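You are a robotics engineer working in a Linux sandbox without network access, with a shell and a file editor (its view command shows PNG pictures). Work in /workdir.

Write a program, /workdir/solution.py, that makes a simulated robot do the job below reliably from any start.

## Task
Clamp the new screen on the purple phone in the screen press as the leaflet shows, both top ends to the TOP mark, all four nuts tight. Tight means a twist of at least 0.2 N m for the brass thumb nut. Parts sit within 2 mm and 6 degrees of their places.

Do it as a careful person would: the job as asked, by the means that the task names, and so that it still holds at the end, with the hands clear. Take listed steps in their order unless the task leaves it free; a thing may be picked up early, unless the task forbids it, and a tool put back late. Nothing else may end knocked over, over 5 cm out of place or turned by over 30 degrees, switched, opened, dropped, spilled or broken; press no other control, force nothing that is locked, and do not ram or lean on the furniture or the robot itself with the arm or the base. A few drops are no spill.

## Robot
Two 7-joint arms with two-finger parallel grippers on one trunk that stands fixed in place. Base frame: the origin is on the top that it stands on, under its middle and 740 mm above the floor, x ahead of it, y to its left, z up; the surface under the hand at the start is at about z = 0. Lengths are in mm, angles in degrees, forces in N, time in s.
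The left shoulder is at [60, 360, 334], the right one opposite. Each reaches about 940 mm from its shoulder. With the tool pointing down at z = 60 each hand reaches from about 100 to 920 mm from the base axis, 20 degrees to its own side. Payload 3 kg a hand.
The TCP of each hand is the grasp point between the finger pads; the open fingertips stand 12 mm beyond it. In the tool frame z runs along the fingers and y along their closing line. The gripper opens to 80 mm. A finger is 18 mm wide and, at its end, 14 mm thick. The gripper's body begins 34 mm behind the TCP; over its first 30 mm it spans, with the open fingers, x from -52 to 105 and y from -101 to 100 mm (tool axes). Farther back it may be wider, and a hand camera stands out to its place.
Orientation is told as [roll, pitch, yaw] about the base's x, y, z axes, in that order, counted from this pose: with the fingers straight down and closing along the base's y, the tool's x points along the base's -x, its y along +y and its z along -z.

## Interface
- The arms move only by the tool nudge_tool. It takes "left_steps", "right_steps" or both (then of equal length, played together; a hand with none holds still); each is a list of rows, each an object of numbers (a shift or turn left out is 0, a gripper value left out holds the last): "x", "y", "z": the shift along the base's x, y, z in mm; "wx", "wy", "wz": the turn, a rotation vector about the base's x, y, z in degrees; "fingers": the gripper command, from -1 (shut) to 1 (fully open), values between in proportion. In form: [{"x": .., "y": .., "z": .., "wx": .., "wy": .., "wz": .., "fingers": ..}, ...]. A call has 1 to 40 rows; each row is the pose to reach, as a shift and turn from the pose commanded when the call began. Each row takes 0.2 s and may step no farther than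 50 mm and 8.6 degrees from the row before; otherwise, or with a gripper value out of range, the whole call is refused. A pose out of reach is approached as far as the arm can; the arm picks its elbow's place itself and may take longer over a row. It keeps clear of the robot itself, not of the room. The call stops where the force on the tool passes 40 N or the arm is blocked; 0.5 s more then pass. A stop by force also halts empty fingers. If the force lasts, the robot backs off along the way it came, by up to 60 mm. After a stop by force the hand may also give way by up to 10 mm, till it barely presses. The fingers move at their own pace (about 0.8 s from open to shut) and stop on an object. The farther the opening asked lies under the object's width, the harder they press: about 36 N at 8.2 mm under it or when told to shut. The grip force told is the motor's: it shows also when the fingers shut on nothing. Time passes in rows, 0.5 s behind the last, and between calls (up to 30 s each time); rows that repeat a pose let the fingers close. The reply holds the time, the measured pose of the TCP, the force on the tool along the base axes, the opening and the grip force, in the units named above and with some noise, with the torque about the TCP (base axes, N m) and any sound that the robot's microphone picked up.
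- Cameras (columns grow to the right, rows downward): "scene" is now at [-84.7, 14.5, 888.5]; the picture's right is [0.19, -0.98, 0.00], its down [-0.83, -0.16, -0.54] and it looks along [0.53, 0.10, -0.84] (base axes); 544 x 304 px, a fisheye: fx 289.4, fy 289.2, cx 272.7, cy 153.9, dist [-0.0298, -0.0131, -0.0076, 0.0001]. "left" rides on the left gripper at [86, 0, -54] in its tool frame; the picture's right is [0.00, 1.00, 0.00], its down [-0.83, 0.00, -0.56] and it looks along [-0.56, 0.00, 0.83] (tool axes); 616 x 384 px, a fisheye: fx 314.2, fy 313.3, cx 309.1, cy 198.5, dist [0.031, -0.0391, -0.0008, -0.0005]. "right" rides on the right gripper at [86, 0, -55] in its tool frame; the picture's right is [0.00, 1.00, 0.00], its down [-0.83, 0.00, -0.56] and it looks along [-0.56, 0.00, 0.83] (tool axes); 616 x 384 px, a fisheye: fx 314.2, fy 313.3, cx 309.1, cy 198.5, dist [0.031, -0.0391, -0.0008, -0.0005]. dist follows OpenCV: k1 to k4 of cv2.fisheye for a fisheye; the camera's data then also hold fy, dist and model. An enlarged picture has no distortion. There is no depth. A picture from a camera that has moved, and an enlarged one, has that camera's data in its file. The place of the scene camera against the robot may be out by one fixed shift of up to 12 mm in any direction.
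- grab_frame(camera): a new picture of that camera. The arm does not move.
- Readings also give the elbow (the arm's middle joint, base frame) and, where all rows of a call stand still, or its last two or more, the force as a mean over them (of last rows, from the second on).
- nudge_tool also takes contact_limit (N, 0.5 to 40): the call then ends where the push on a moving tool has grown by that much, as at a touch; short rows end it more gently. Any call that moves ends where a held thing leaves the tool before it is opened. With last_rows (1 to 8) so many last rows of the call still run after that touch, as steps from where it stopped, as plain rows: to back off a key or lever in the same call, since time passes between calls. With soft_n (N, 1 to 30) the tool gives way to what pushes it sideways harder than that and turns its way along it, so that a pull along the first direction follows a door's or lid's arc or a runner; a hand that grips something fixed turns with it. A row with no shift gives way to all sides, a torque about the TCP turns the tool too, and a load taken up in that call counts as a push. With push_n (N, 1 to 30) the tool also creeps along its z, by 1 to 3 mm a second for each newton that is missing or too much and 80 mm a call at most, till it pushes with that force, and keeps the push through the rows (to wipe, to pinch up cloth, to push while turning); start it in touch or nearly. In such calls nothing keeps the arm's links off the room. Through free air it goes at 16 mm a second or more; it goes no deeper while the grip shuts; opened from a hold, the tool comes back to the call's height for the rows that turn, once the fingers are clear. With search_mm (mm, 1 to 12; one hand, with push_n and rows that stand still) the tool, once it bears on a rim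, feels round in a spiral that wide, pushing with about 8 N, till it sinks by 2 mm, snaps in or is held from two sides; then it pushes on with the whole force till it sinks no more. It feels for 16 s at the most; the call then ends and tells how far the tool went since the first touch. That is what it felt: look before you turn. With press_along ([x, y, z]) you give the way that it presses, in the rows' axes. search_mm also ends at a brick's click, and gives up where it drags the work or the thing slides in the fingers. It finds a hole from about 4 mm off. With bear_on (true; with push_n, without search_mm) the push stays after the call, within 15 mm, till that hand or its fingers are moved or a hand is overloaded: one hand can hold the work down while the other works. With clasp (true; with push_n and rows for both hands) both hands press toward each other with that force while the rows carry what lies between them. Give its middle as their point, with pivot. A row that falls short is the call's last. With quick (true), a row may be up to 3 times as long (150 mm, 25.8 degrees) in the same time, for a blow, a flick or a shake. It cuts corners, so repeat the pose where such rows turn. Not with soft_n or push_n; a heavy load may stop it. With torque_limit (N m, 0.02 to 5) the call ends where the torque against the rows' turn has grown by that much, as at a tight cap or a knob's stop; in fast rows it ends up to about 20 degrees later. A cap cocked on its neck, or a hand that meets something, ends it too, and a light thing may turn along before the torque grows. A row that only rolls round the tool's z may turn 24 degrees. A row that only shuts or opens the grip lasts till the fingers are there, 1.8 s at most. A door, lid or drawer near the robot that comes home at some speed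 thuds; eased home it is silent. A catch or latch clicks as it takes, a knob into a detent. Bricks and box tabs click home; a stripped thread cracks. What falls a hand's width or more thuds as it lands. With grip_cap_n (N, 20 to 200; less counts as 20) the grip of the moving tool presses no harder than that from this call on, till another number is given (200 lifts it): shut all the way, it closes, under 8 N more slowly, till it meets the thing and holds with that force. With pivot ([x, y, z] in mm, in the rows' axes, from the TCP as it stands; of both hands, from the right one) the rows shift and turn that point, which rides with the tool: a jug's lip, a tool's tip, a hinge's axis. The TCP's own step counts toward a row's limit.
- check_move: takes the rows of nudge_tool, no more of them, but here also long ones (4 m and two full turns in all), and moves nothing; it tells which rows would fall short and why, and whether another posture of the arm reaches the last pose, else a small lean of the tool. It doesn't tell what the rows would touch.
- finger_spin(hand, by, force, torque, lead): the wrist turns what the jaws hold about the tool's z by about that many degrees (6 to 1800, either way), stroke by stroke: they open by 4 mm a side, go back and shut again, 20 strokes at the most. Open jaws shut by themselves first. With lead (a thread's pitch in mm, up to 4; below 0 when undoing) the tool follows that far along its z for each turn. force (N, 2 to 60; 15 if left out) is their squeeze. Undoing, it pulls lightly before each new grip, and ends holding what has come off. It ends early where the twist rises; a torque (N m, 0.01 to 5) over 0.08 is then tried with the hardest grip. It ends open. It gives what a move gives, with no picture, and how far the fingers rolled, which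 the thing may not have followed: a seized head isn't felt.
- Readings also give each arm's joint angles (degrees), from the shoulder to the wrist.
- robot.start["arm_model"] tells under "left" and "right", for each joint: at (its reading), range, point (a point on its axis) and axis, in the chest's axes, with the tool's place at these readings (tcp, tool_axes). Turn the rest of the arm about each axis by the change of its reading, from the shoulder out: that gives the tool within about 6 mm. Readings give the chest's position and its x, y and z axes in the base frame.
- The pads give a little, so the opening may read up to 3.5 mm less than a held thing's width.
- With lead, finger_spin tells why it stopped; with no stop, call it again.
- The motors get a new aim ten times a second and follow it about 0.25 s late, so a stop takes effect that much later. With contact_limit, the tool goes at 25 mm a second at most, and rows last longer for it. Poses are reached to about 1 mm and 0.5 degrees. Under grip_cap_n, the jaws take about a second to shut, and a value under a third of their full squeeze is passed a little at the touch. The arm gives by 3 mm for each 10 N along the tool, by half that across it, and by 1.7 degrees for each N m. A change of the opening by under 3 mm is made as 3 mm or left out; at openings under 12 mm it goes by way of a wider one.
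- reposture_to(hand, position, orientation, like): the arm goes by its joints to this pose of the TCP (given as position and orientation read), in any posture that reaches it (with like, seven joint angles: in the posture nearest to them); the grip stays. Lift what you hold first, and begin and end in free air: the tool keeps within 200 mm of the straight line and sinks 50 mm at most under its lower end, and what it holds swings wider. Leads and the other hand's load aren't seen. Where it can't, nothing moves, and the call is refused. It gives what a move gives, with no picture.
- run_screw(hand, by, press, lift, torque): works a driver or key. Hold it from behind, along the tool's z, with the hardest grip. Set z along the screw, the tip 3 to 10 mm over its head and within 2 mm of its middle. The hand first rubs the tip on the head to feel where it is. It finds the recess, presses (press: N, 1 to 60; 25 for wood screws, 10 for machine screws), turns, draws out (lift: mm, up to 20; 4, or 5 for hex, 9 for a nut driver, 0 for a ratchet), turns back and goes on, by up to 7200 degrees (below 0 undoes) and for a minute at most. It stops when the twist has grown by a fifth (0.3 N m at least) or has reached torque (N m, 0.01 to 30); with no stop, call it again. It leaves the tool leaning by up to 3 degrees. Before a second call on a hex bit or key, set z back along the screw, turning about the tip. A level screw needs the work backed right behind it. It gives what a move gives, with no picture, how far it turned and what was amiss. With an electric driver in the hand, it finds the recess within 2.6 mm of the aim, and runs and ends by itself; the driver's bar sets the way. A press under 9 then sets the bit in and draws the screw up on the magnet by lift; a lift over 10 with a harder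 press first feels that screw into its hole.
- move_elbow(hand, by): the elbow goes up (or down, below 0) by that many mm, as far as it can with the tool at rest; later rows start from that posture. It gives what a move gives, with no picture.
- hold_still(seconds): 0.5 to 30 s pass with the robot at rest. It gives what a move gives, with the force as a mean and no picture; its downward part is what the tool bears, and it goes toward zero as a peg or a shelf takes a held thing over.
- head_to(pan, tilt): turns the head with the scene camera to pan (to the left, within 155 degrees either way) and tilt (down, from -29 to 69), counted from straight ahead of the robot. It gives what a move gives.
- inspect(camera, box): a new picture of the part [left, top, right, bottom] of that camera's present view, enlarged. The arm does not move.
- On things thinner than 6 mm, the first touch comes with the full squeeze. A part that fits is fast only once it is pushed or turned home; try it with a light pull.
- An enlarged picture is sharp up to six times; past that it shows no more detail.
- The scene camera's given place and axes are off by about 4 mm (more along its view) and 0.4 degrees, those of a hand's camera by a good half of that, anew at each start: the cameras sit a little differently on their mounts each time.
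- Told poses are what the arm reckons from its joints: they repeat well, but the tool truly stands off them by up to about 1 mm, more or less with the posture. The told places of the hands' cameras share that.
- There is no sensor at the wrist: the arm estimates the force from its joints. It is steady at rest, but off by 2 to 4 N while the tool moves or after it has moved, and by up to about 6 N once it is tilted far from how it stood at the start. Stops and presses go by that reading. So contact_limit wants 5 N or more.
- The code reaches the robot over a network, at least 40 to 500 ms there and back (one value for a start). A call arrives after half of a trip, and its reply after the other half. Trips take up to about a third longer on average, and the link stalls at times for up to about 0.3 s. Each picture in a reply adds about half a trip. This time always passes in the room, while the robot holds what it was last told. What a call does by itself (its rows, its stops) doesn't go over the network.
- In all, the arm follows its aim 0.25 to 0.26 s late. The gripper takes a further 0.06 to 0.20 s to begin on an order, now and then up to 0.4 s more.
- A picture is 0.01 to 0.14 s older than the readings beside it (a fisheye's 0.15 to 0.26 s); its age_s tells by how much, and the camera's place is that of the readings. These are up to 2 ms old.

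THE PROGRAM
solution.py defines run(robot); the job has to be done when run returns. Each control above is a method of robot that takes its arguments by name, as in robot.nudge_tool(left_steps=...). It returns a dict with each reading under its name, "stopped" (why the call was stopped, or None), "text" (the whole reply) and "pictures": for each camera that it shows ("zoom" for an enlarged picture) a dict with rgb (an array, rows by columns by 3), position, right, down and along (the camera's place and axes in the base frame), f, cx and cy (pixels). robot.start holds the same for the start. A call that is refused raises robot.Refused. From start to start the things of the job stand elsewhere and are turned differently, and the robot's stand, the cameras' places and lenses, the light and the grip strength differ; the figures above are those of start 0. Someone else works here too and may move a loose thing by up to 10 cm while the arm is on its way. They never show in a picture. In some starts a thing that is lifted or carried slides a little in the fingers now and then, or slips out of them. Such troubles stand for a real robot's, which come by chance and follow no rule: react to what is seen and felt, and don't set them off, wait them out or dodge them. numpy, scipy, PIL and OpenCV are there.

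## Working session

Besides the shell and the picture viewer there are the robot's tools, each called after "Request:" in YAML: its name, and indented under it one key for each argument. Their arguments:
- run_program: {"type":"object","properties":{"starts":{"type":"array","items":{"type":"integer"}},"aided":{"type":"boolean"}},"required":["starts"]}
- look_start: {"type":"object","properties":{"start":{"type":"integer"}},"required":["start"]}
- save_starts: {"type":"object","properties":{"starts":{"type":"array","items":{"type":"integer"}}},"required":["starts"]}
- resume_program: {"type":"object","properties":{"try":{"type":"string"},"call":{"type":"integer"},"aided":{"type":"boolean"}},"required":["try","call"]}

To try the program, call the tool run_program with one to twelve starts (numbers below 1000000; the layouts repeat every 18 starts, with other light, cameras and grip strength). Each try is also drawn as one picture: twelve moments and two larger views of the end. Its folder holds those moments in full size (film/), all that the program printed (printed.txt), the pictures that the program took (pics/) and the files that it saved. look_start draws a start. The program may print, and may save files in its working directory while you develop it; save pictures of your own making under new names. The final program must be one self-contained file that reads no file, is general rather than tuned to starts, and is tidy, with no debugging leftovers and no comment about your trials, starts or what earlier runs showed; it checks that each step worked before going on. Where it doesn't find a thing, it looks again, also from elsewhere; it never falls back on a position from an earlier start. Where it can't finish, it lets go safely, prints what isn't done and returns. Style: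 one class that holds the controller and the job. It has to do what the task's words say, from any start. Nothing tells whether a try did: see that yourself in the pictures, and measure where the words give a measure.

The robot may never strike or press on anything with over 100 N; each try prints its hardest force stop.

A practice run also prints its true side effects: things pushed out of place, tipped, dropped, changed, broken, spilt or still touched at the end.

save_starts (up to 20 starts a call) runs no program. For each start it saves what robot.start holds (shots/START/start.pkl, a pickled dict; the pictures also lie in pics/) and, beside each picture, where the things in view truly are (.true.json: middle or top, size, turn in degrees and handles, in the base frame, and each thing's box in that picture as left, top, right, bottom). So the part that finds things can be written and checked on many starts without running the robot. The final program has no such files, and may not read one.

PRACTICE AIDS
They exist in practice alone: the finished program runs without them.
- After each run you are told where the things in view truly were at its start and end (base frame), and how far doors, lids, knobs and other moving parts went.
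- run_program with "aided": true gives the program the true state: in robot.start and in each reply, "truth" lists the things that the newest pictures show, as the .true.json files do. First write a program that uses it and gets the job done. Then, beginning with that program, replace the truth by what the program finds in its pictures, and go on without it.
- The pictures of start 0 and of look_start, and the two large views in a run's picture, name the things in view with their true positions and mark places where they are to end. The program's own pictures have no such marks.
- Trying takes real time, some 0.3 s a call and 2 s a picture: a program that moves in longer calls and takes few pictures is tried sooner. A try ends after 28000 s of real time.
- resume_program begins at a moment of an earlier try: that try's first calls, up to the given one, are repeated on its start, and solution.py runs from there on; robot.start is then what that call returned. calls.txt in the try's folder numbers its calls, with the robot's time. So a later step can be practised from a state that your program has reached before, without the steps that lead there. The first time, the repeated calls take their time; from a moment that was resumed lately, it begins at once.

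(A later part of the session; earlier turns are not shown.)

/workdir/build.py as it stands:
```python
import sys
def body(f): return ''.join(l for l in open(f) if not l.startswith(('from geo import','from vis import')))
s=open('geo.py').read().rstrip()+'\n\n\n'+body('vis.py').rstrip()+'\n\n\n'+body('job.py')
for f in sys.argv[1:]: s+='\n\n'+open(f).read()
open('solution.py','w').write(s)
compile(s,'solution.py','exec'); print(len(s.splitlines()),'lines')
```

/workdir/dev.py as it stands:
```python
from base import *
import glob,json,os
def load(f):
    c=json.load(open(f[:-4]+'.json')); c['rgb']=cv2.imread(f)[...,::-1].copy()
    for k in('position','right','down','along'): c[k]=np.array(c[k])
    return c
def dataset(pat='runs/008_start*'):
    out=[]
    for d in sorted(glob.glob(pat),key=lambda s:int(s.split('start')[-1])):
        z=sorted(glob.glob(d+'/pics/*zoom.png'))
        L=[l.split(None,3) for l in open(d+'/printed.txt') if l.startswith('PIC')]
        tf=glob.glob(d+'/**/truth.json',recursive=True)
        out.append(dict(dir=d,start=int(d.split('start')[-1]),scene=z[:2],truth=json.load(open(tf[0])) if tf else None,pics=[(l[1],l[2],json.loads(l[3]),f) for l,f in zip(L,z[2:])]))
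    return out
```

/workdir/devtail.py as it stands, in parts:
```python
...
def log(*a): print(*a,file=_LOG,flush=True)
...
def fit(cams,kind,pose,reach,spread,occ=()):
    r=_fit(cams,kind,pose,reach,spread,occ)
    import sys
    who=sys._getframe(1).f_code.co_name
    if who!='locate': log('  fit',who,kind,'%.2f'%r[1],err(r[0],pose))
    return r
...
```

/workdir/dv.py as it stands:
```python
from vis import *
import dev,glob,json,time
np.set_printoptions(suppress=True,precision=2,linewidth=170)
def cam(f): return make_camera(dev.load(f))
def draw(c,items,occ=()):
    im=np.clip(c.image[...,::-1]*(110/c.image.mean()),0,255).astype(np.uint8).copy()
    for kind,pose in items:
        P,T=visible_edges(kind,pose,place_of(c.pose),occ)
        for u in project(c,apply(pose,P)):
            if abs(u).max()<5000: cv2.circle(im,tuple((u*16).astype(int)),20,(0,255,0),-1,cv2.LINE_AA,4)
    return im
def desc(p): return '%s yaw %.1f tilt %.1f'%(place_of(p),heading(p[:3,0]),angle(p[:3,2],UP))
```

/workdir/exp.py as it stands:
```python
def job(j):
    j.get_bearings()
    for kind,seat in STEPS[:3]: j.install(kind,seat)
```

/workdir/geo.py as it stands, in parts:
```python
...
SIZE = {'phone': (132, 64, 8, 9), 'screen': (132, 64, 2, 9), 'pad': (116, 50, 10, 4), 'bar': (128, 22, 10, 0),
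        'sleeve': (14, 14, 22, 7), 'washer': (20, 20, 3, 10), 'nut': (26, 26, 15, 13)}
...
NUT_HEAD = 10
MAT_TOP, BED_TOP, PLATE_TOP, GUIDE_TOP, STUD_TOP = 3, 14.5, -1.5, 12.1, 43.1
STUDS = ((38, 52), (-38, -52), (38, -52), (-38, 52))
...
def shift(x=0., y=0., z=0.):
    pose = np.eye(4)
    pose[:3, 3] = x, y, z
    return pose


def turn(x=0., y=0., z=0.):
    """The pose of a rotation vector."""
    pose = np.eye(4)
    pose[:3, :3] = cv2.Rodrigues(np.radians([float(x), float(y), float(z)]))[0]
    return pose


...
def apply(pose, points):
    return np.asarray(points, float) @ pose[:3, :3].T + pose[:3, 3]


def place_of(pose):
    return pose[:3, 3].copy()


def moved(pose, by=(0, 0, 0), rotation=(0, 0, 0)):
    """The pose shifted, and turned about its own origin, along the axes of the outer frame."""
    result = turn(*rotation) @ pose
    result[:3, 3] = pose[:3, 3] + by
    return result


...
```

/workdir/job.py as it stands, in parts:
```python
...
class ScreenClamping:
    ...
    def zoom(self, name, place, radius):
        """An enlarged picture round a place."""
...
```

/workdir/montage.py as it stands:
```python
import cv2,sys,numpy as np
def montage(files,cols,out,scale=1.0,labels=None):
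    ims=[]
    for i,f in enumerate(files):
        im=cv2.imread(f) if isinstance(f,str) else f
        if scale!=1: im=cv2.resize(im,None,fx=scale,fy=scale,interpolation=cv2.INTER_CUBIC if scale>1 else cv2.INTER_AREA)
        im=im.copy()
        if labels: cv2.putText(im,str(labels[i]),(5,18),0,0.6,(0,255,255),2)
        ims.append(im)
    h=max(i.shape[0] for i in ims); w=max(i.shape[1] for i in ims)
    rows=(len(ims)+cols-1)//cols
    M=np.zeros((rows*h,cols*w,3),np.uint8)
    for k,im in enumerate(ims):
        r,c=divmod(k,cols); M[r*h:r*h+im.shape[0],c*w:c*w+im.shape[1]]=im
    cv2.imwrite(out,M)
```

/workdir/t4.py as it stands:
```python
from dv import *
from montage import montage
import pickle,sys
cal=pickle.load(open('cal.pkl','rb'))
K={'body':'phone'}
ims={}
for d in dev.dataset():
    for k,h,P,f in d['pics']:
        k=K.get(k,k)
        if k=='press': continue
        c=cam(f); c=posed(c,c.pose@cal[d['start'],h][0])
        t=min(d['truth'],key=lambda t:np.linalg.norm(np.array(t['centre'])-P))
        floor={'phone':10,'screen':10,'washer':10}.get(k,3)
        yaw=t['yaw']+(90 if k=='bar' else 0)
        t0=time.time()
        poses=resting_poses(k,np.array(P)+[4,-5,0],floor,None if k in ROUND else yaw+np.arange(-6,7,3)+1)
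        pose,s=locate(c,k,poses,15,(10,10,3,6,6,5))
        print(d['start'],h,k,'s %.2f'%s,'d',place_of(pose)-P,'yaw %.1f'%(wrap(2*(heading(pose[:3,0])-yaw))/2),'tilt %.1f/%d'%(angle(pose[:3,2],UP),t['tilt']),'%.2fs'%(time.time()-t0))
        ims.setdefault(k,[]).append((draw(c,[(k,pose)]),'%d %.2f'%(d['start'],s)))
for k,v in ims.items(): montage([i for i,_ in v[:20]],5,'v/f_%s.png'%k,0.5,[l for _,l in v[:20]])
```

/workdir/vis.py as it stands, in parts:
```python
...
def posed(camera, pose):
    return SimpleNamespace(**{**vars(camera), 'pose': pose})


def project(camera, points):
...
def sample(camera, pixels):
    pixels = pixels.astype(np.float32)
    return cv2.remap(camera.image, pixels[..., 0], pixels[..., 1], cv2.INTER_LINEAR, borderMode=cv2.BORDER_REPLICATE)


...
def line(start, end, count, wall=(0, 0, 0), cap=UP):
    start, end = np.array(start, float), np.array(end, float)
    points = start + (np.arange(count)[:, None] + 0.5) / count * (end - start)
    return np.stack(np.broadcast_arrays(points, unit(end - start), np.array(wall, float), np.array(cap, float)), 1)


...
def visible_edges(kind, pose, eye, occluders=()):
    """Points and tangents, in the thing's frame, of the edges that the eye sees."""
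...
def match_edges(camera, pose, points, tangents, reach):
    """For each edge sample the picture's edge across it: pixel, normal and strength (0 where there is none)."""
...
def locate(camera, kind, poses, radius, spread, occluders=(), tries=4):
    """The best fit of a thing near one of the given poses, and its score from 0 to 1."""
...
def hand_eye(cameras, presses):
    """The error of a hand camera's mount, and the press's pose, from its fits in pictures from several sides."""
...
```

```bash
cd /workdir && cut -c1-200 runs/010_start10/log.txt | sed -n '/=====/,$p' | head -90; sed -n '/=====/,$p' runs/010_start9/log.txt | cut -c1-200 | head -14
```

```text
===== phone [0. 0.] call 21
PLAN 0.0s phone [272.21 222.19  14.  ] right cost 0.69 pick [272.21 222.19  23.8 ] yaw 92.2 lean [0. 0.] put [313.92 -15.34  28.3 ] yaw 90.1 lean [0. 0.]
   #22 t37 nudge_tool r  p[318.4, -4.7, 136.7] o[0.1, 0.1, -176.2] F[-1.4, 1.2, 1.6] w80.0 g0 el[141, -296, 644] q7=-122 q4=149
   #24 t40 nudge_tool r  p[271.4, 221.5, 134.2] o[-0.2, 0.1, 90.3] F[-0.3, 0.6, -0.8] w80.0 g0 el[199, -180, 568] q7=-6 q4=111
   #25 inspect {'camera': 'right', 'box': [163, 10, 454, 301]}
STOCK 0.5s 
     phone [273.93 218.55  14.  ] yaw -87.9 tilt 0.0 1.89 TRUE [273.0, 220.0, 14.0] yaw -88.0 tilt 0 
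     screen [358.57 219.52  11.  ] yaw -91.8 tilt 0.0 1.80 TRUE [358.0, 220.0, 11.0] yaw -92.0 tilt 0
PLAN 0.0s phone [273.93 218.55  14.  ] right cost 0.78 pick [273.93 218.55  23.8 ] yaw 92.1 lean [0. 0.] put [313.92 -15.34  28.3 ] yaw 90.1 lean [0. 0.]
   #26 t42 nudge_tool r  p[271.5, 221.4, 134.2] o[-0.2, 0.1, 90.3] F[-0.2, 0.5, -1.0] w71.0 g0 el[199, -180, 568] q7=-6 q4=111
   #28 t43 nudge_tool r  p[274.2, 218.8, 57.3] o[0.0, -0.1, 92.1] F[-0.7, 0.2, 1.6] w71.0 g0 el[219, -153, 531] q7=-5 q4=110
   #29 t44 nudge_tool r  p[274.1, 218.9, 49.2] o[0.0, -0.1, 92.1] F[-0.1, -0.1, 0.3] w71.0 g0 el[220, -150, 526] q7=-4 q4=110
   #30 t47 nudge_tool r {'contact_limit': 8} p[273.3, 217.6, 28.8] o[0.0, -0.1, 92.1] F[-0.3, 1.6, 2.2] w71.0 g0 el[224, -143, 515] q7=-4 q4=109
FELT d[-0.63 -0.95  0.  ] r[0.1  0.   0.01]
   #31 t48 nudge_tool r {'contact_limit': 8} p[274.4, 219.0, 24.0] o[0.0, 0.4, 92.1] F[-0.9, -0.1, 0.8] w71.0 g0 el[224, -140, 511] q7=-4 q4=108
FELT d[0.47 0.45 0.2 ] r[-0.4  -0.01  0.01]
   #32 t50 nudge_tool r {'grip_cap_n': 200} p[274.2, 219.1, 24.0] o[-0.1, 0.4, 92.1] F[-0.9, -0.5, 1.4] w63.5 g23 el[224, -140, 511] q7=-4 q4=108
   #33 t52 nudge_tool r  p[274.6, 219.1, 59.4] o[0.0, 0.4, 92.1] F[-0.8, 1.1, 0.1] w63.5 g24 el[218, -153, 531] q7=-5 q4=110
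   #35 t54 nudge_tool r  p[313.6, -15.4, 83.0] o[-0.2, 0.4, 89.8] F[-2.3, 0.1, 0.9] w63.5 g23 el[176, -271, 626] q7=-22 q4=150
   #36 t56 nudge_tool r  p[314.4, -14.6, 53.0] o[-0.2, 0.4, 90.3] F[-0.7, 0.9, 0.2] w63.5 g23 el[202, -255, 609] q7=-17 q4=148
   #37 inspect {'camera': 'right', 'box': [117, 0, 501, 384]}
  fit sight_in_hand phone 0.76 d[ 0.12 -0.53 -1.45] r[-0.12 -0.12 -0.01]
INHAND phone d[-1.46 -0.56 -1.55] r[-0.12  0.05 -0.07] now [ -1.93  -0.25 -11.55] yaw 179.9 tilt 0.3
  fit sight_press press 0.74 d[-0.12  0.26  0.99] r[0.13 0.01 0.04]
PRESS d[-0.12  0.26  0.99] r[0.13 0.01 0.04]
   #38 t58 nudge_tool r  p[313.6, -12.9, 45.6] o[0.3, -0.1, 90.3] F[0.1, -0.4, 0.9] w63.5 g23 el[208, -252, 604] q7=-16 q4=148
   #39 t60 nudge_tool r  p[313.5, -13.2, 45.4] o[-0.2, 0.4, 89.8] F[-0.6, 0.3, 0.0] w63.5 g23 el[206, -250, 605] q7=-15 q4=148
   #40 t61 nudge_tool r  p[313.4, -13.2, 46.1] o[-0.2, 0.4, 90.3] F[1.0, 0.8, 0.8] w63.5 g23 el[206, -251, 605] q7=-15 q4=148
SETTLED d[-0.15 -0.09  0.47] r[-0.18 -0.23  0.12]
   #41 t63 nudge_tool r {'contact_limit': 8} p[314.1, -13.9, 40.7] o[-0.2, 0.2, 90.2] F[-0.8, -0.4, 0.5] w63.5 g23 el[210, -248, 602] q7=-14 q4=148 STOP stopped in row 6 (right hand): the force on the
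      TEXT ["stopped in row 6 (right hand): the force on the tool changed by as much as was asked; the commanded pose now lies on the row's line, as far along as the tool got"]
FELT d[ 0.55 -0.79  8.67] r[ 0.02 -0.23  0.02]
   #42 t64 nudge_tool r  p[313.1, -12.6, 54.1] o[0.3, 0.7, 90.2] F[0.6, -0.6, -0.4] w63.5 g23 el[201, -256, 609] q7=-17 q4=148
   #43 inspect {'camera': 'right', 'box': [117, 0, 501, 384]}
  fit sight_in_hand phone 0.77 d[ 0.49 -0.02 -0.28] r[ 0.01 -0.12 -0.02]
INHAND phone d[ 8.96  0.03 -3.24] r[ 0.08 -0.67  0.08] now [  7.02  -0.22 -14.79] yaw 180.0 tilt 1.0
  fit sight_press press 0.73 d[0.02 0.04 0.84] r[ 0.05 -0.02  0.04]
PRESS d[0.02 0.04 0.84] r[ 0.05 -0.02  0.04]
   #44 t66 nudge_tool r  p[314.3, -22.8, 48.4] o[-0.2, 0.8, 90.2] F[0.2, 0.7, 0.3] w63.5 g23 el[203, -256, 609] q7=-16 q4=149
   #45 t68 nudge_tool r  p[312.4, -20.8, 49.7] o[0.3, 1.3, 90.2] F[0.4, -0.4, 0.1] w63.5 g23 el[203, -256, 609] q7=-17 q4=149
   #46 t69 nudge_tool r  p[315.1, -22.4, 48.2] o[-0.2, 0.8, 89.7] F[0.2, 0.3, 0.3] w63.5 g23 el[203, -256, 608] q7=-16 q4=149
   #47 t71 nudge_tool r  p[313.1, -22.7, 49.7] o[-0.2, 0.8, 90.2] F[0.1, -0.1, -1.2] w63.5 g23 el[202, -256, 609] q7=-16 q4=149
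   #48 t72 nudge_tool r  p[312.9, -21.6, 48.2] o[-0.2, 1.3, 90.2] F[-0.5, 0.4, 0.0] w63.5 g23 el[203, -255, 608] q7=-16 q4=149
SETTLED d[-0.81  0.46 -0.65] r[-0.33 -0.12  0.1 ]
   #49 t75 nudge_tool r {'contact_limit': 8} p[313.6, -21.8, 36.3] o[-0.1, 1.1, 90.2] F[-0.7, 0.1, 0.8] w63.5 g23 el[211, -248, 601] q7=-14 q4=148 STOP stopped in row 9 (right hand): the force on the 
      TEXT ["stopped in row 9 (right hand): the force on the tool changed by as much as was asked; the commanded pose now lies on the row's line, as far along as the tool got"]
FELT d[-0.11  0.26  1.05] r[-0.13 -0.02  0.1 ]
   #50 t76 nudge_tool r  p[313.6, -21.9, 36.2] o[-0.1, 1.1, 90.2] F[-0.8, 0.2, 1.0] w72.5 g0 el[211, -248, 601] q7=-14 q4=148
   #51 t79 nudge_tool r  p[314.4, -22.2, 94.9] o[-0.1, 1.1, 90.1] F[0.0, -0.4, 1.0] w72.5 g0 el[163, -279, 633] q7=-25 q4=151
   #52 t80 nudge_tool r  p[314.4, -22.1, 94.9] o[-0.1, 1.1, 90.2] F[0.1, -0.3, 1.1] w79.5 g0 el[163, -278, 633] q7=-25 q4=151
   #54 t81 nudge_tool r  p[313.2, -14.7, 133.7] o[0.0, -0.3, 90.1] F[0.3, 0.7, 1.8] w79.5 g0 el[123, -290, 647] q7=-34 q4=151
   #55 inspect {'camera': 'right', 'box': [125, 0, 490, 365]}
  fit confirm phone 0.69 d[ 0.    0.19 -1.1 ] r[ 1.01 -0.01  1.17]
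===== screen [0. 0.] call 55
PLAN 0.0s screen [358.57 219.52  11.  ] right cost 0.37 pick [358.57 219.52  21.5 ] yaw 88.2 lean [ 0. -0.] put [313.92 -15.34  34.  ] yaw 90.1 lean [0. 0.]
   #56 t82 nudge_tool r  p[313.2, -14.8, 133.6] o[0.0, -0.3, 90.1] F[0.4, 0.7, 1.9] w79.5 g0 el[123, -290, 647] q7=-34 q4=151
   #58 t84 nudge_tool r  p[358.9, 219.2, 130.7] o[0.0, -0.1, 90.1] F[1.3, -0.7, 1.8] w79.5 g0 el[232, -182, 547] q7=-13 q4=103
   #59 inspect {'camera': 'right', 'box': [163, 8, 455, 300]}
STOCK 0.5s 
     screen [359.07 219.27  11.  ] yaw -92.0 tilt 0.0 1.89 TRUE [358.0, 220.0, 11.0] yaw -92.0 tilt 0 
     pad [486.85 258.94   5.38] yaw 157.5 tilt 1.8 1.73 TRUE [485.0, 257.0, 8.0] yaw 158.0 tilt 0 
     sleeve [435.09 155.83  14.  ] yaw 0.0 tilt 0.0 1.96 TRUE [434.0, 156.0, 14.0] yaw -15.0 tilt 0
PLAN 0.0s screen [359.07 219.27  11.  ] right cost 0.37 pick [359.07 219.27  21.5 ] yaw 88.0 lean [ 0. -0.] put [313.92 -15.34  34.  ] yaw 90.1 lean [0. 0.]
   #60 t86 nudge_tool r  p[359.0, 219.1, 130.9] o[0.0, -0.1, 90.0] F[1.4, -0.7, 1.7] w70.5 g0 el[232, -182, 547] q7=-13 q4=103
   #62 t87 nudge_tool r  p[358.5, 219.2, 57.5] o[-0.1, 0.1, 88.1] F[-0.6, -1.3, 2.0] w70.5 g0 el[247, -158, 510] q7=-9 q4=102
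   #63 t88 nudge_tool r  p[359.4, 219.5, 49.1] o[-0.1, 0.1, 88.1] F[-1.3, -0.8, 1.7] w70.5 g0 el[249, -156, 505] q7=-9 q4=101
   #64 t91 nudge_tool r {'contact_limit': 8} p[359.3, 219.7, 26.9] o[-0.1, 0.1, 88.1] F[0.0, -0.6, 2.0] w70.5 g0 el[253, -149, 492] q7=-8 q4=100
FELT d[0.23 0.43 0.4 ] r[-0.1  -0.1   0.07]
   #65 t92 nudge_tool r {'contact_limit': 8} p[359.3, 219.4, 21.1] o[0.2, 0.1, 87.8] F[-0.7, -0.3, 2.3] w70.5 g0 el[254, -147, 488] q7=-8 q4=100
FELT d[ 0.23  0.13 -0.4 ] r[-0.09  0.2  -0.24]
   #66 t94 nudge_tool r {'grip_cap_n': 22} p[359.3, 219.4, 21.2] o[0.2, 0.1, 87.8] F[-0.3, -0.3, 2.9] w63.0 g23 el[254, -147, 488] q7=-8 q4=100
   #67 t95 nudge_tool r  p[358.7, 218.9, 59.1] o[0.2, 0.1, 87.8] F[0.3, 0.7, 0.1] w63.0 g22 el[247, -159, 511] q7=-9 q4=102
   #69 t98 nudge_tool r  p[314.7, -15.4, 80.5] o[0.3, 0.0, 89.8] F[-0.8, 1.2, -0.4] w63.0 g23 el[182, -273, 624] q7=-22 q4=150
   #70 t100 nudge_tool r  p[314.1, -15.3, 50.0] o[0.3, 0.0, 89.8] F[-0.3, 0.0, -0.6] w63.0 g24 el[207, -257, 607] q7=-16 q4=148
   #71 inspect {'camera': 'right', 'box': [117, 0, 501, 384]}
  fit sight_in_hand screen 0.83 d[ 0.95 -0.6  -0.88] r[-0.33 -0.13  0.04]
INHAND screen d[ 2.44 -0.62 -1.02] r[-0.21  0.18  0.03] now [  2.32  -0.43 -11.22] yaw -179.7 tilt 0.4
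  fit sight_press press 0.78 d[-0.01  0.29  0.83] r[ 0.13 -0.    0.08]
PRESS d[-0.01  0.29  0.83] r[ 0.13 -0.    0.08]
   #72 t102 nudge_tool r  p[313.4, -17.0, 44.1] o[0.2, 0.3, 89.7] F[-1.1, -1.6, 8.4] w63.0 g23 el[210, -253, 604] q7=-15 q4=148
   #73 t103 nudge_tool r  p[314.0, -17.7, 44.0] o[0.2, -0.8, 90.1] F[-2.6, -2.9, 15.3] w63.0 g23 el[211, -255, 604] q7=-16 q4=149
   #74 t105 nudge_tool r  p[314.4, -16.5, 43.6] o[0.2, 0.0, 89.9] F[-3.7, -5.6, 26.1] w63.0 g23 el[211, -254, 604] q7=-15 q4=148
   #75 t106 nudge_tool r  p[314.5, -16.3, 43.5] o[0.2, -0.5, 89.9] F[-3.7, -4.0, 36.6] w63.0 g23 el[211, -254, 603] q7=-15 q4=148
   #76 t108 nudge_tool r  p[314.8, -16.3, 43.6] o[0.5, -0.5, 89.8] F[0.6, -2.4, 10.6] w63.0 g23 el[212, -255, 603] q7=-16 q4=148 STOP stopped in row 5 (right hand): the force on the tool passed its li
      TEXT ['stops so far: 1, the hardest at 47 N', 'stopped in row 5 (right hand): the force on the tool passed its limit at 47 N (the readings are from after the stop); the commanded pose is now the
SETTLED d[1.25 1.13 1.46] r[ 0.29  0.09 -0.07]
   #77 t109 nudge_tool r {'contact_limit': 8} p[314.4, -16.0, 43.7] o[0.4, -0.5, 89.9] F[-0.4, -0.2, 3.8] w63.0 g22 el[211, -254, 603] q7=-15 q4=148 STOP stopped in row 4 (right hand): the force on th
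      TEXT ['stops so far: 1, the hardest at 47 N', "stopped in row 4 (right hand): the force on the tool changed by as much as was asked; the commanded pose now lies on the row's line, as far along a
FELT d[0.85 1.43 5.36] r[ 0.29 -0.01  0.03]
   #78 t110 nudge_tool r  p[313.9, -18.3, 50.2] o[0.4, 0.0, 89.9] F[-1.0, 1.2, 0.5] w63.0 g23 el[206, -259, 608] q7=-16 q4=149
===== phone [0. 0.] call 21
PLAN 0.0s phone [269.06 170.77  14.  ] right cost 0.73 pick [269.06 170.77  23.8 ] yaw 92.3 lean [0. 0.] put [312.77 -64.98  28.3 ] yaw 90.3 lean [0. 0.]
   #22 t38 nudge_tool r  p[308.6, -77.4, 131.8] o[0.1, -0.1, 178.3] F[1.0, 0.2, -0.7] w80.0 g0 el[91, -312, 656] q7=-132 q4=160
   #24 t42 nudge_tool r  p[269.2, 170.4, 134.3] o[-0.2, 0.1, 90.4] F[1.9, 0.1, 0.3] w80.0 g0 el[157, -196, 600] q7=-15 q4=123
   #25 inspect {'camera': 'right', 'box': [164, 10, 455, 301]}
STOCK 0.5s 
     phone [273.32 173.29   3.06] yaw -87.5 tilt 2.3 1.79 TRUE [273.0, 170.0, 14.0] yaw -88.0 tilt 0 
     sleeve [349.11 115.56   9.5 ] yaw 88.5 tilt 83.3 1.60 TRUE [396.0, 80.0, 14.0] yaw 99.0 tilt 0
PLAN 0.0s phone [273.32 173.29   3.06] None
Traceback (most recent call last):
  File "solution.py", line 1165, in run
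    job(j)
    ~~~^^^
  File "solution.py", line 1173, in job
```

```bash
cd /workdir && ls runs/010_start10/pics | grep png | tr '\n' ' '; python -c "
from montage import montage
import glob
p='runs/010_start10/pics/'
z=sorted(glob.glob(p+'*zoom.png'))
montage([z[7],z[8],z[9],z[11],sorted(glob.glob('runs/010_start9/pics/*zoom.png'))[6],z[6]],3,'v/a.png',0.9)"; grep -o "the commanded pose is now.*" runs/010_start10/log.txt | head -2
```

```text
000_left.png 000_right.png 000_scene.png 009_scene.png 010_zoom.png 011_zoom.png 012_zoom.png 017_zoom.png 020_zoom.png 024_zoom.png 029_zoom.png 044_zoom.png 051_zoom.png 066_zoom.png 071_zoom.png 085_zoom.png 095_zoom.png 104_zoom.png 113_zoom.png the commanded pose is now the measured one
the commanded pose is now the measured one']
```

View /workdir/v/a.png

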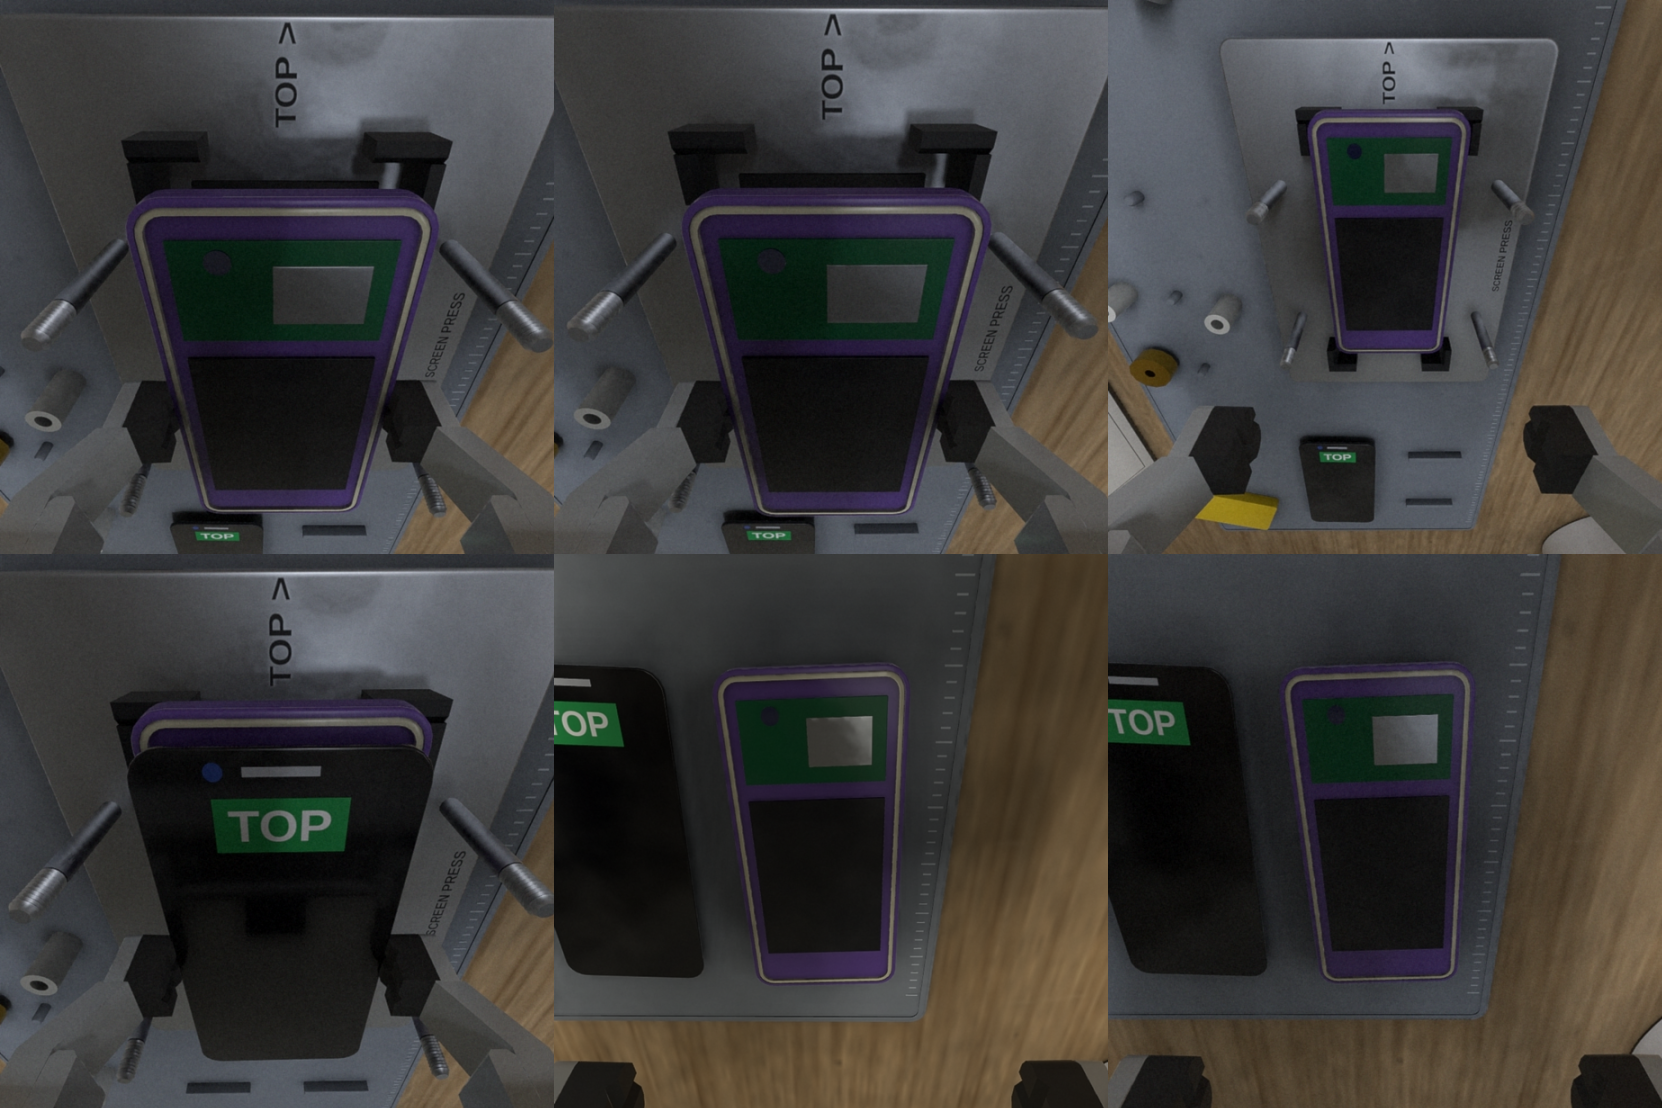

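```bash
cd /workdir
sed -i 's/= 3, 14.5, -1.5, 12.1, 43.1/= 3, 16, -1.5, 12.1, 43.1/' geo.py
cat > t8.py <<'E'
from dv import *
import pickle
out={}
for d in dev.dataset():
    for h in('right','left'):
        ps=[p for p in d['pics'] if p[0]=='press' and p[1]==h]
        cams=[cam(p[3]) for p in ps]; t=time.time()
        R=[locate(c,'press',[shift(*ps[0][2])@shift(z=z+1.5)@turn(z=-90+a) for a in(-2,0,2) for z in(-5,0,5)],25,(10,10,10,2,2,3)) for c in cams]
        out[d['start'],h]=hand_eye(cams,[r[0] for r in R])
print(np.mean([place_of(e) for e,_ in out.values()],0),np.median([place_of(e) for e,_ in out.values()],0))
pickle.dump(out,open('cal.pkl','wb'))
E
python t8.py; python t4.py > t4.out; for k in phone screen pad bar nut sleeve washer; do grep " $k " t4.out | sed 's/.*d \[//; s/\].*//' | awk -v k=$k '{z[NR]=$3} END{n=asort(z); print k, z[int(n/2)+1]}' 2>/dev/null || true; done
cat > t9.py <<'E'
from dv import *
from montage import montage
import pickle
cal=pickle.load(open('cal.pkl','rb'))
acc={}
for d in dev.dataset():
    for k,h,P,f in d['pics']:
        k={'body':'phone'}.get(k,k)
        if k not in('phone','screen'): continue
        c=cam(f); c=posed(c,c.pose@cal[d['start'],h][0])
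        pose,s=fit([c],k,shift(*P)@turn(z=-88 if k=='phone' else -92),3,(5,5,.01,.01,.01,2))
        xs,ys=np.meshgrid(np.arange(-72,72,.1),np.arange(-38,38,.1))
        im=sample(c,project(c,apply(pose,np.stack([xs,ys,xs*0+SIZE[k][2]/2],-1))))
        acc.setdefault(k,[]).append(im/im.mean()*70)
ims=[]
for k,v in acc.items():
    im=np.clip(np.mean(v,0),0,255); np.save('v/%s.npy'%k,im); im=im[...,::-1].astype(np.uint8).copy()
    for x in range(-70,71,10): cv2.line(im,(720+x*10,0),(720+x*10,15),(0,255,255)); cv2.putText(im,str(x),(720+x*10,28),0,.45,(0,255,255))
    for y in range(-30,31,10): cv2.line(im,(0,380+y*10),(15,380+y*10),(0,255,255)); cv2.putText(im,str(y),(18,380+y*10),0,.45,(0,255,255))
    ims.append(im)
montage(ims,1,'v/a.png',0.9)
im=np.load('v/phone.npy')
from scipy.signal import find_peaks
for name,pr,o in (('x@y=-5',im[320:340].mean(0),72),('x@y=12',im[490:510].mean(0),72),('y@x=-20',im[:,500:540].mean(1),38),('y@x=40',im[:,1100:1140].mean(1),38)):
    g=np.linalg.norm(np.gradient(pr,axis=0),axis=1); p,_=find_peaks(g,height=1.5,distance=4); print(name,[(round(i/10-o,1),round(g[i])) for i in p])
E
python t9.py
```

```text
[-0.16  1.02 -1.08] [-0.7   0.96 -1.83]
phone 
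screen 
pad 
bar 
nut 
sleeve 
washer 
x@y=-5 [(np.float64(-65.7), 2), (np.float64(-65.0), 2), (np.float64(-63.7), 5), (np.float64(-62.2), 8), (np.float64(-60.7), 2), (np.float64(-46.3), 6), (np.float64(23.7), 7), (np.float64(29.5), 6), (np.float64(35.2), 14), (np.float64(50.2), 6), (np.float64(51.2), 24), (np.float64(56.5), 3), (np.float64(57.4), 9), (np.float64(61.9), 5), (np.float64(62.8), 21), (np.float64(64.2), 14), (np.float64(65.9), 10), (np.float64(66.4), 3), (np.float64(66.9), 7), (np.float64(67.7), 2)]
x@y=12 [(np.float64(-65.0), 2), (np.float64(-63.5), 5), (np.float64(-62.1), 6), (np.float64(-46.7), 4), (np.float64(-46.2), 4), (np.float64(22.7), 2), (np.float64(23.7), 7), (np.float64(29.4), 6), (np.float64(49.5), 2), (np.float64(57.4), 6), (np.float64(61.9), 4), (np.float64(62.8), 20), (np.float64(64.3), 11), (np.float64(65.8), 4), (np.float64(66.4), 3), (np.float64(66.9), 6)]
y@x=-20 [(np.float64(-32.0), 3), (np.float64(-30.2), 10), (np.float64(-28.6), 14), (np.float64(-26.8), 3), (np.float64(-24.9), 7), (np.float64(24.7), 5), (np.float64(28.4), 10), (np.float64(30.0), 8), (np.float64(32.0), 4)]
y@x=40 [(np.float64(-31.9), 3), (np.float64(-30.1), 15), (np.float64(-28.6), 18), (np.float64(-27.9), 3), (np.float64(-26.8), 2), (np.float64(-24.9), 9), (np.float64(-21.8), 2), (np.float64(-19.9), 25), (np.float64(-18.2), 2), (np.float64(0.2), 2), (np.float64(2.0), 15), (np.float64(3.8), 2), (np.float64(24.8), 5), (np.float64(27.0), 2), (np.float64(28.5), 12), (np.float64(30.1), 9), (np.float64(32.0), 5)]Traceback (most recent call last):
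  File "/workdir/t4.py", line 17, in <module>
    pose,s=locate(c,k,poses,15,(10,10,3,6,6,5))
           ~~~~~~^^^^^^^^^^^^^^^^^^^^^^^^^^^^^^
  File "/workdir/vis.py", line 252, in locate
    pixel = np.linalg.norm(place_of(camera.pose) - place_of(poses[0])) / camera.focus[0]
                                                            ~~~~~^^^
IndexError: list index out of range
```

View /workdir/v/a.png

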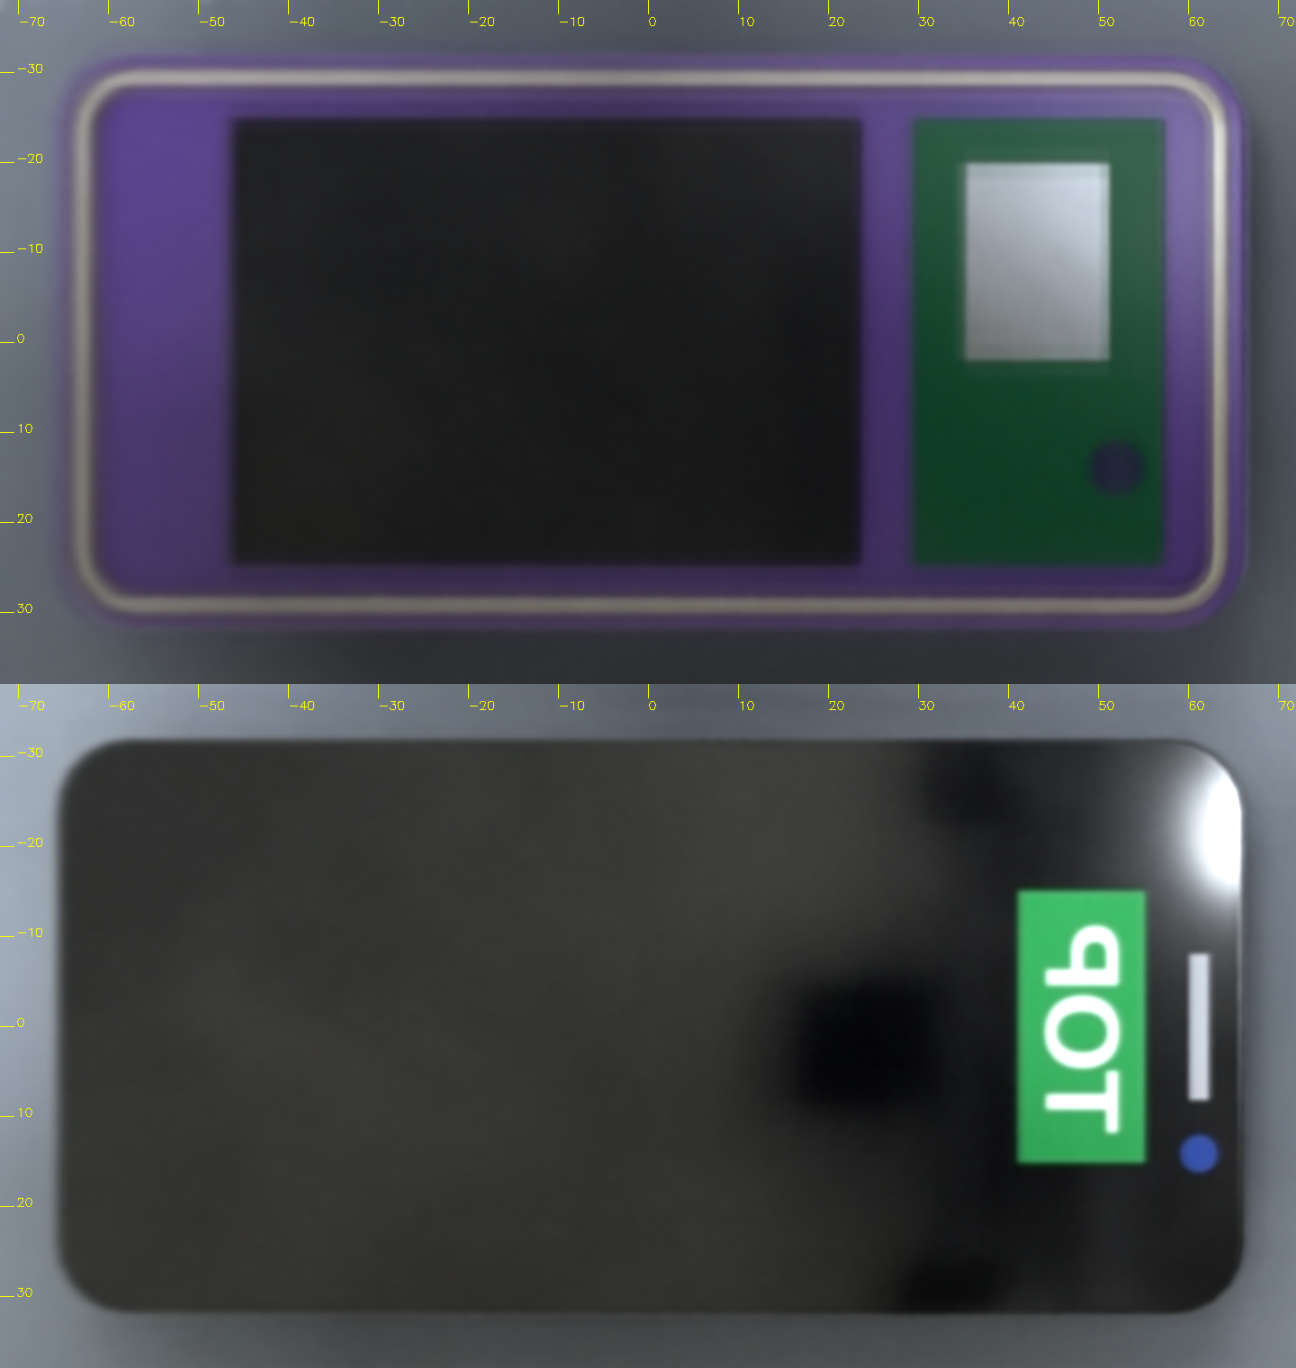

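```bash
cd /workdir && cat > t10.py <<'E'
from dv import *
def joint(files,P0,free):
    cams=[cam(f) for f in files]
    R=[locate(c,'press',[shift(*P0)@shift(z=z)@turn(z=-90+a) for a in(-2,0,2) for z in(-5,0,5)],8,(10,10,10,2,2,3)) for c in cams]
    print([round(r[1],2) for r in R],[round(r[0][2,3],1) for r in R],[round(c.pose[2,3]) for c in cams])
    obs=[]
    for c,(p,s) in zip(cams,R):
        P,T=visible_edges('press',p,place_of(c.pose)); obs.append((P,*match_edges(c,p,P,T,2.5)))
    for fs,ms in free:
        def res(x):
            fix=shift(*x[:3])@turn(*x[3:6]); pr=moved(shift(*P0)@turn(z=-90),x[6:9],x[9:12]); r=[]
            for c,(P,q,n,s),e in zip(cams,obs,x[15:].reshape(-1,6)):
                cc=posed(c,moved(c.pose@fix,e[:3],e[3:])); cc.focus=c.focus*(1+x[12]/100)
                r.append(((project(cc,apply(pr,P*(1+np.array([x[13],x[13],x[14]])/100)))-q)*n).sum(1)*s/0.5)
            r=np.concatenate(r); r=np.sign(r)*np.sqrt(np.log1p(r*r))
            return np.r_[r,x[:3]/3,x[3:6]/.25,x[9:11]/.2,x[12]/fs,x[13]/ms,x[14]/ms,(x[15:].reshape(-1,6)/[.2,.2,.2,.04,.04,.04]).ravel()]
        o=least_squares(res,np.zeros(15+6*len(cams))); x=o.x
        print('cost %.1f'%o.cost,'fix',x[:6],'press',x[6:12],'f%% %.2f model%% %.2f %.2f'%tuple(x[12:15]))
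F=[(1e-3,1e-3),(5,1e-3),(1e-3,5),(5,5)]
joint(['runs/010_start10/pics/%03d_zoom.png'%i for i in(17,20,24,44,51,66,85)],(313,-15,16),F)
joint(sorted(glob.glob('runs/005_start11/pics/*zoom.png'))[:9],(263,35,16),F)
E
python t10.py
```

```text
[0.86, 0.83, 0.9, 0.52, 0.47, 0.65, 0.42] [np.float64(14.1), np.float64(14.0), np.float64(13.8), np.float64(14.8), np.float64(15.0), np.float64(14.4), np.float64(15.3)] [190, 191, 191, 108, 109, 187, 104]
cost 622.9 fix [-0.79 -0.01  0.23  0.24 -0.03  0.06] press [ 0.94 -0.24 -2.11  0.05 -0.1   0.02] f% -0.00 model% -0.00 -0.00
cost 622.1 fix [-0.76  0.01  0.41  0.24 -0.04  0.06] press [ 0.94 -0.21 -2.08  0.06 -0.11  0.01] f% -0.15 model% -0.00 -0.00
cost 608.2 fix [-0.77  0.76  0.85  0.25 -0.04  0.06] press [ 0.97 -0.14 -0.72  0.06 -0.1   0.02] f% 0.00 model% -1.07 -1.12
cost 608.0 fix [-0.78  0.79  0.78  0.25 -0.03  0.06] press [ 0.97 -0.15 -0.67  0.05 -0.1   0.02] f% 0.09 model% -1.13 -1.15
[0.85, 0.87, 0.87, 0.89, 0.87, 0.85, 0.88, 0.88, 0.89] [np.float64(16.1), np.float64(16.2), np.float64(16.0), np.float64(16.1), np.float64(15.8), np.float64(16.1), np.float64(15.7), np.float64(16.0), np.float64(16.2)] [253, 207, 176, 206, 206, 254, 205, 238, 179]
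cost 549.8 fix [2.79 0.73 1.84 0.09 0.21 0.15] press [ 1.11  0.23 -1.42  0.08 -0.05 -0.01] f% -0.00 model% -0.00 0.00
cost 537.5 fix [2.79 0.84 3.13 0.12 0.21 0.14] press [ 1.14  0.22 -1.38  0.08 -0.03 -0.  ] f% -0.63 model% 0.00 -0.00
cost 549.1 fix [2.77 0.75 2.66 0.1  0.21 0.14] press [ 1.12  0.21 -1.39  0.08 -0.05 -0.  ] f% -0.00 model% -0.38 -0.28
cost 536.8 fix [2.8  0.83 2.45 0.12 0.21 0.14] press [ 1.14  0.24 -1.39  0.08 -0.03 -0.01] f% -0.72 model% 0.40 0.25
```

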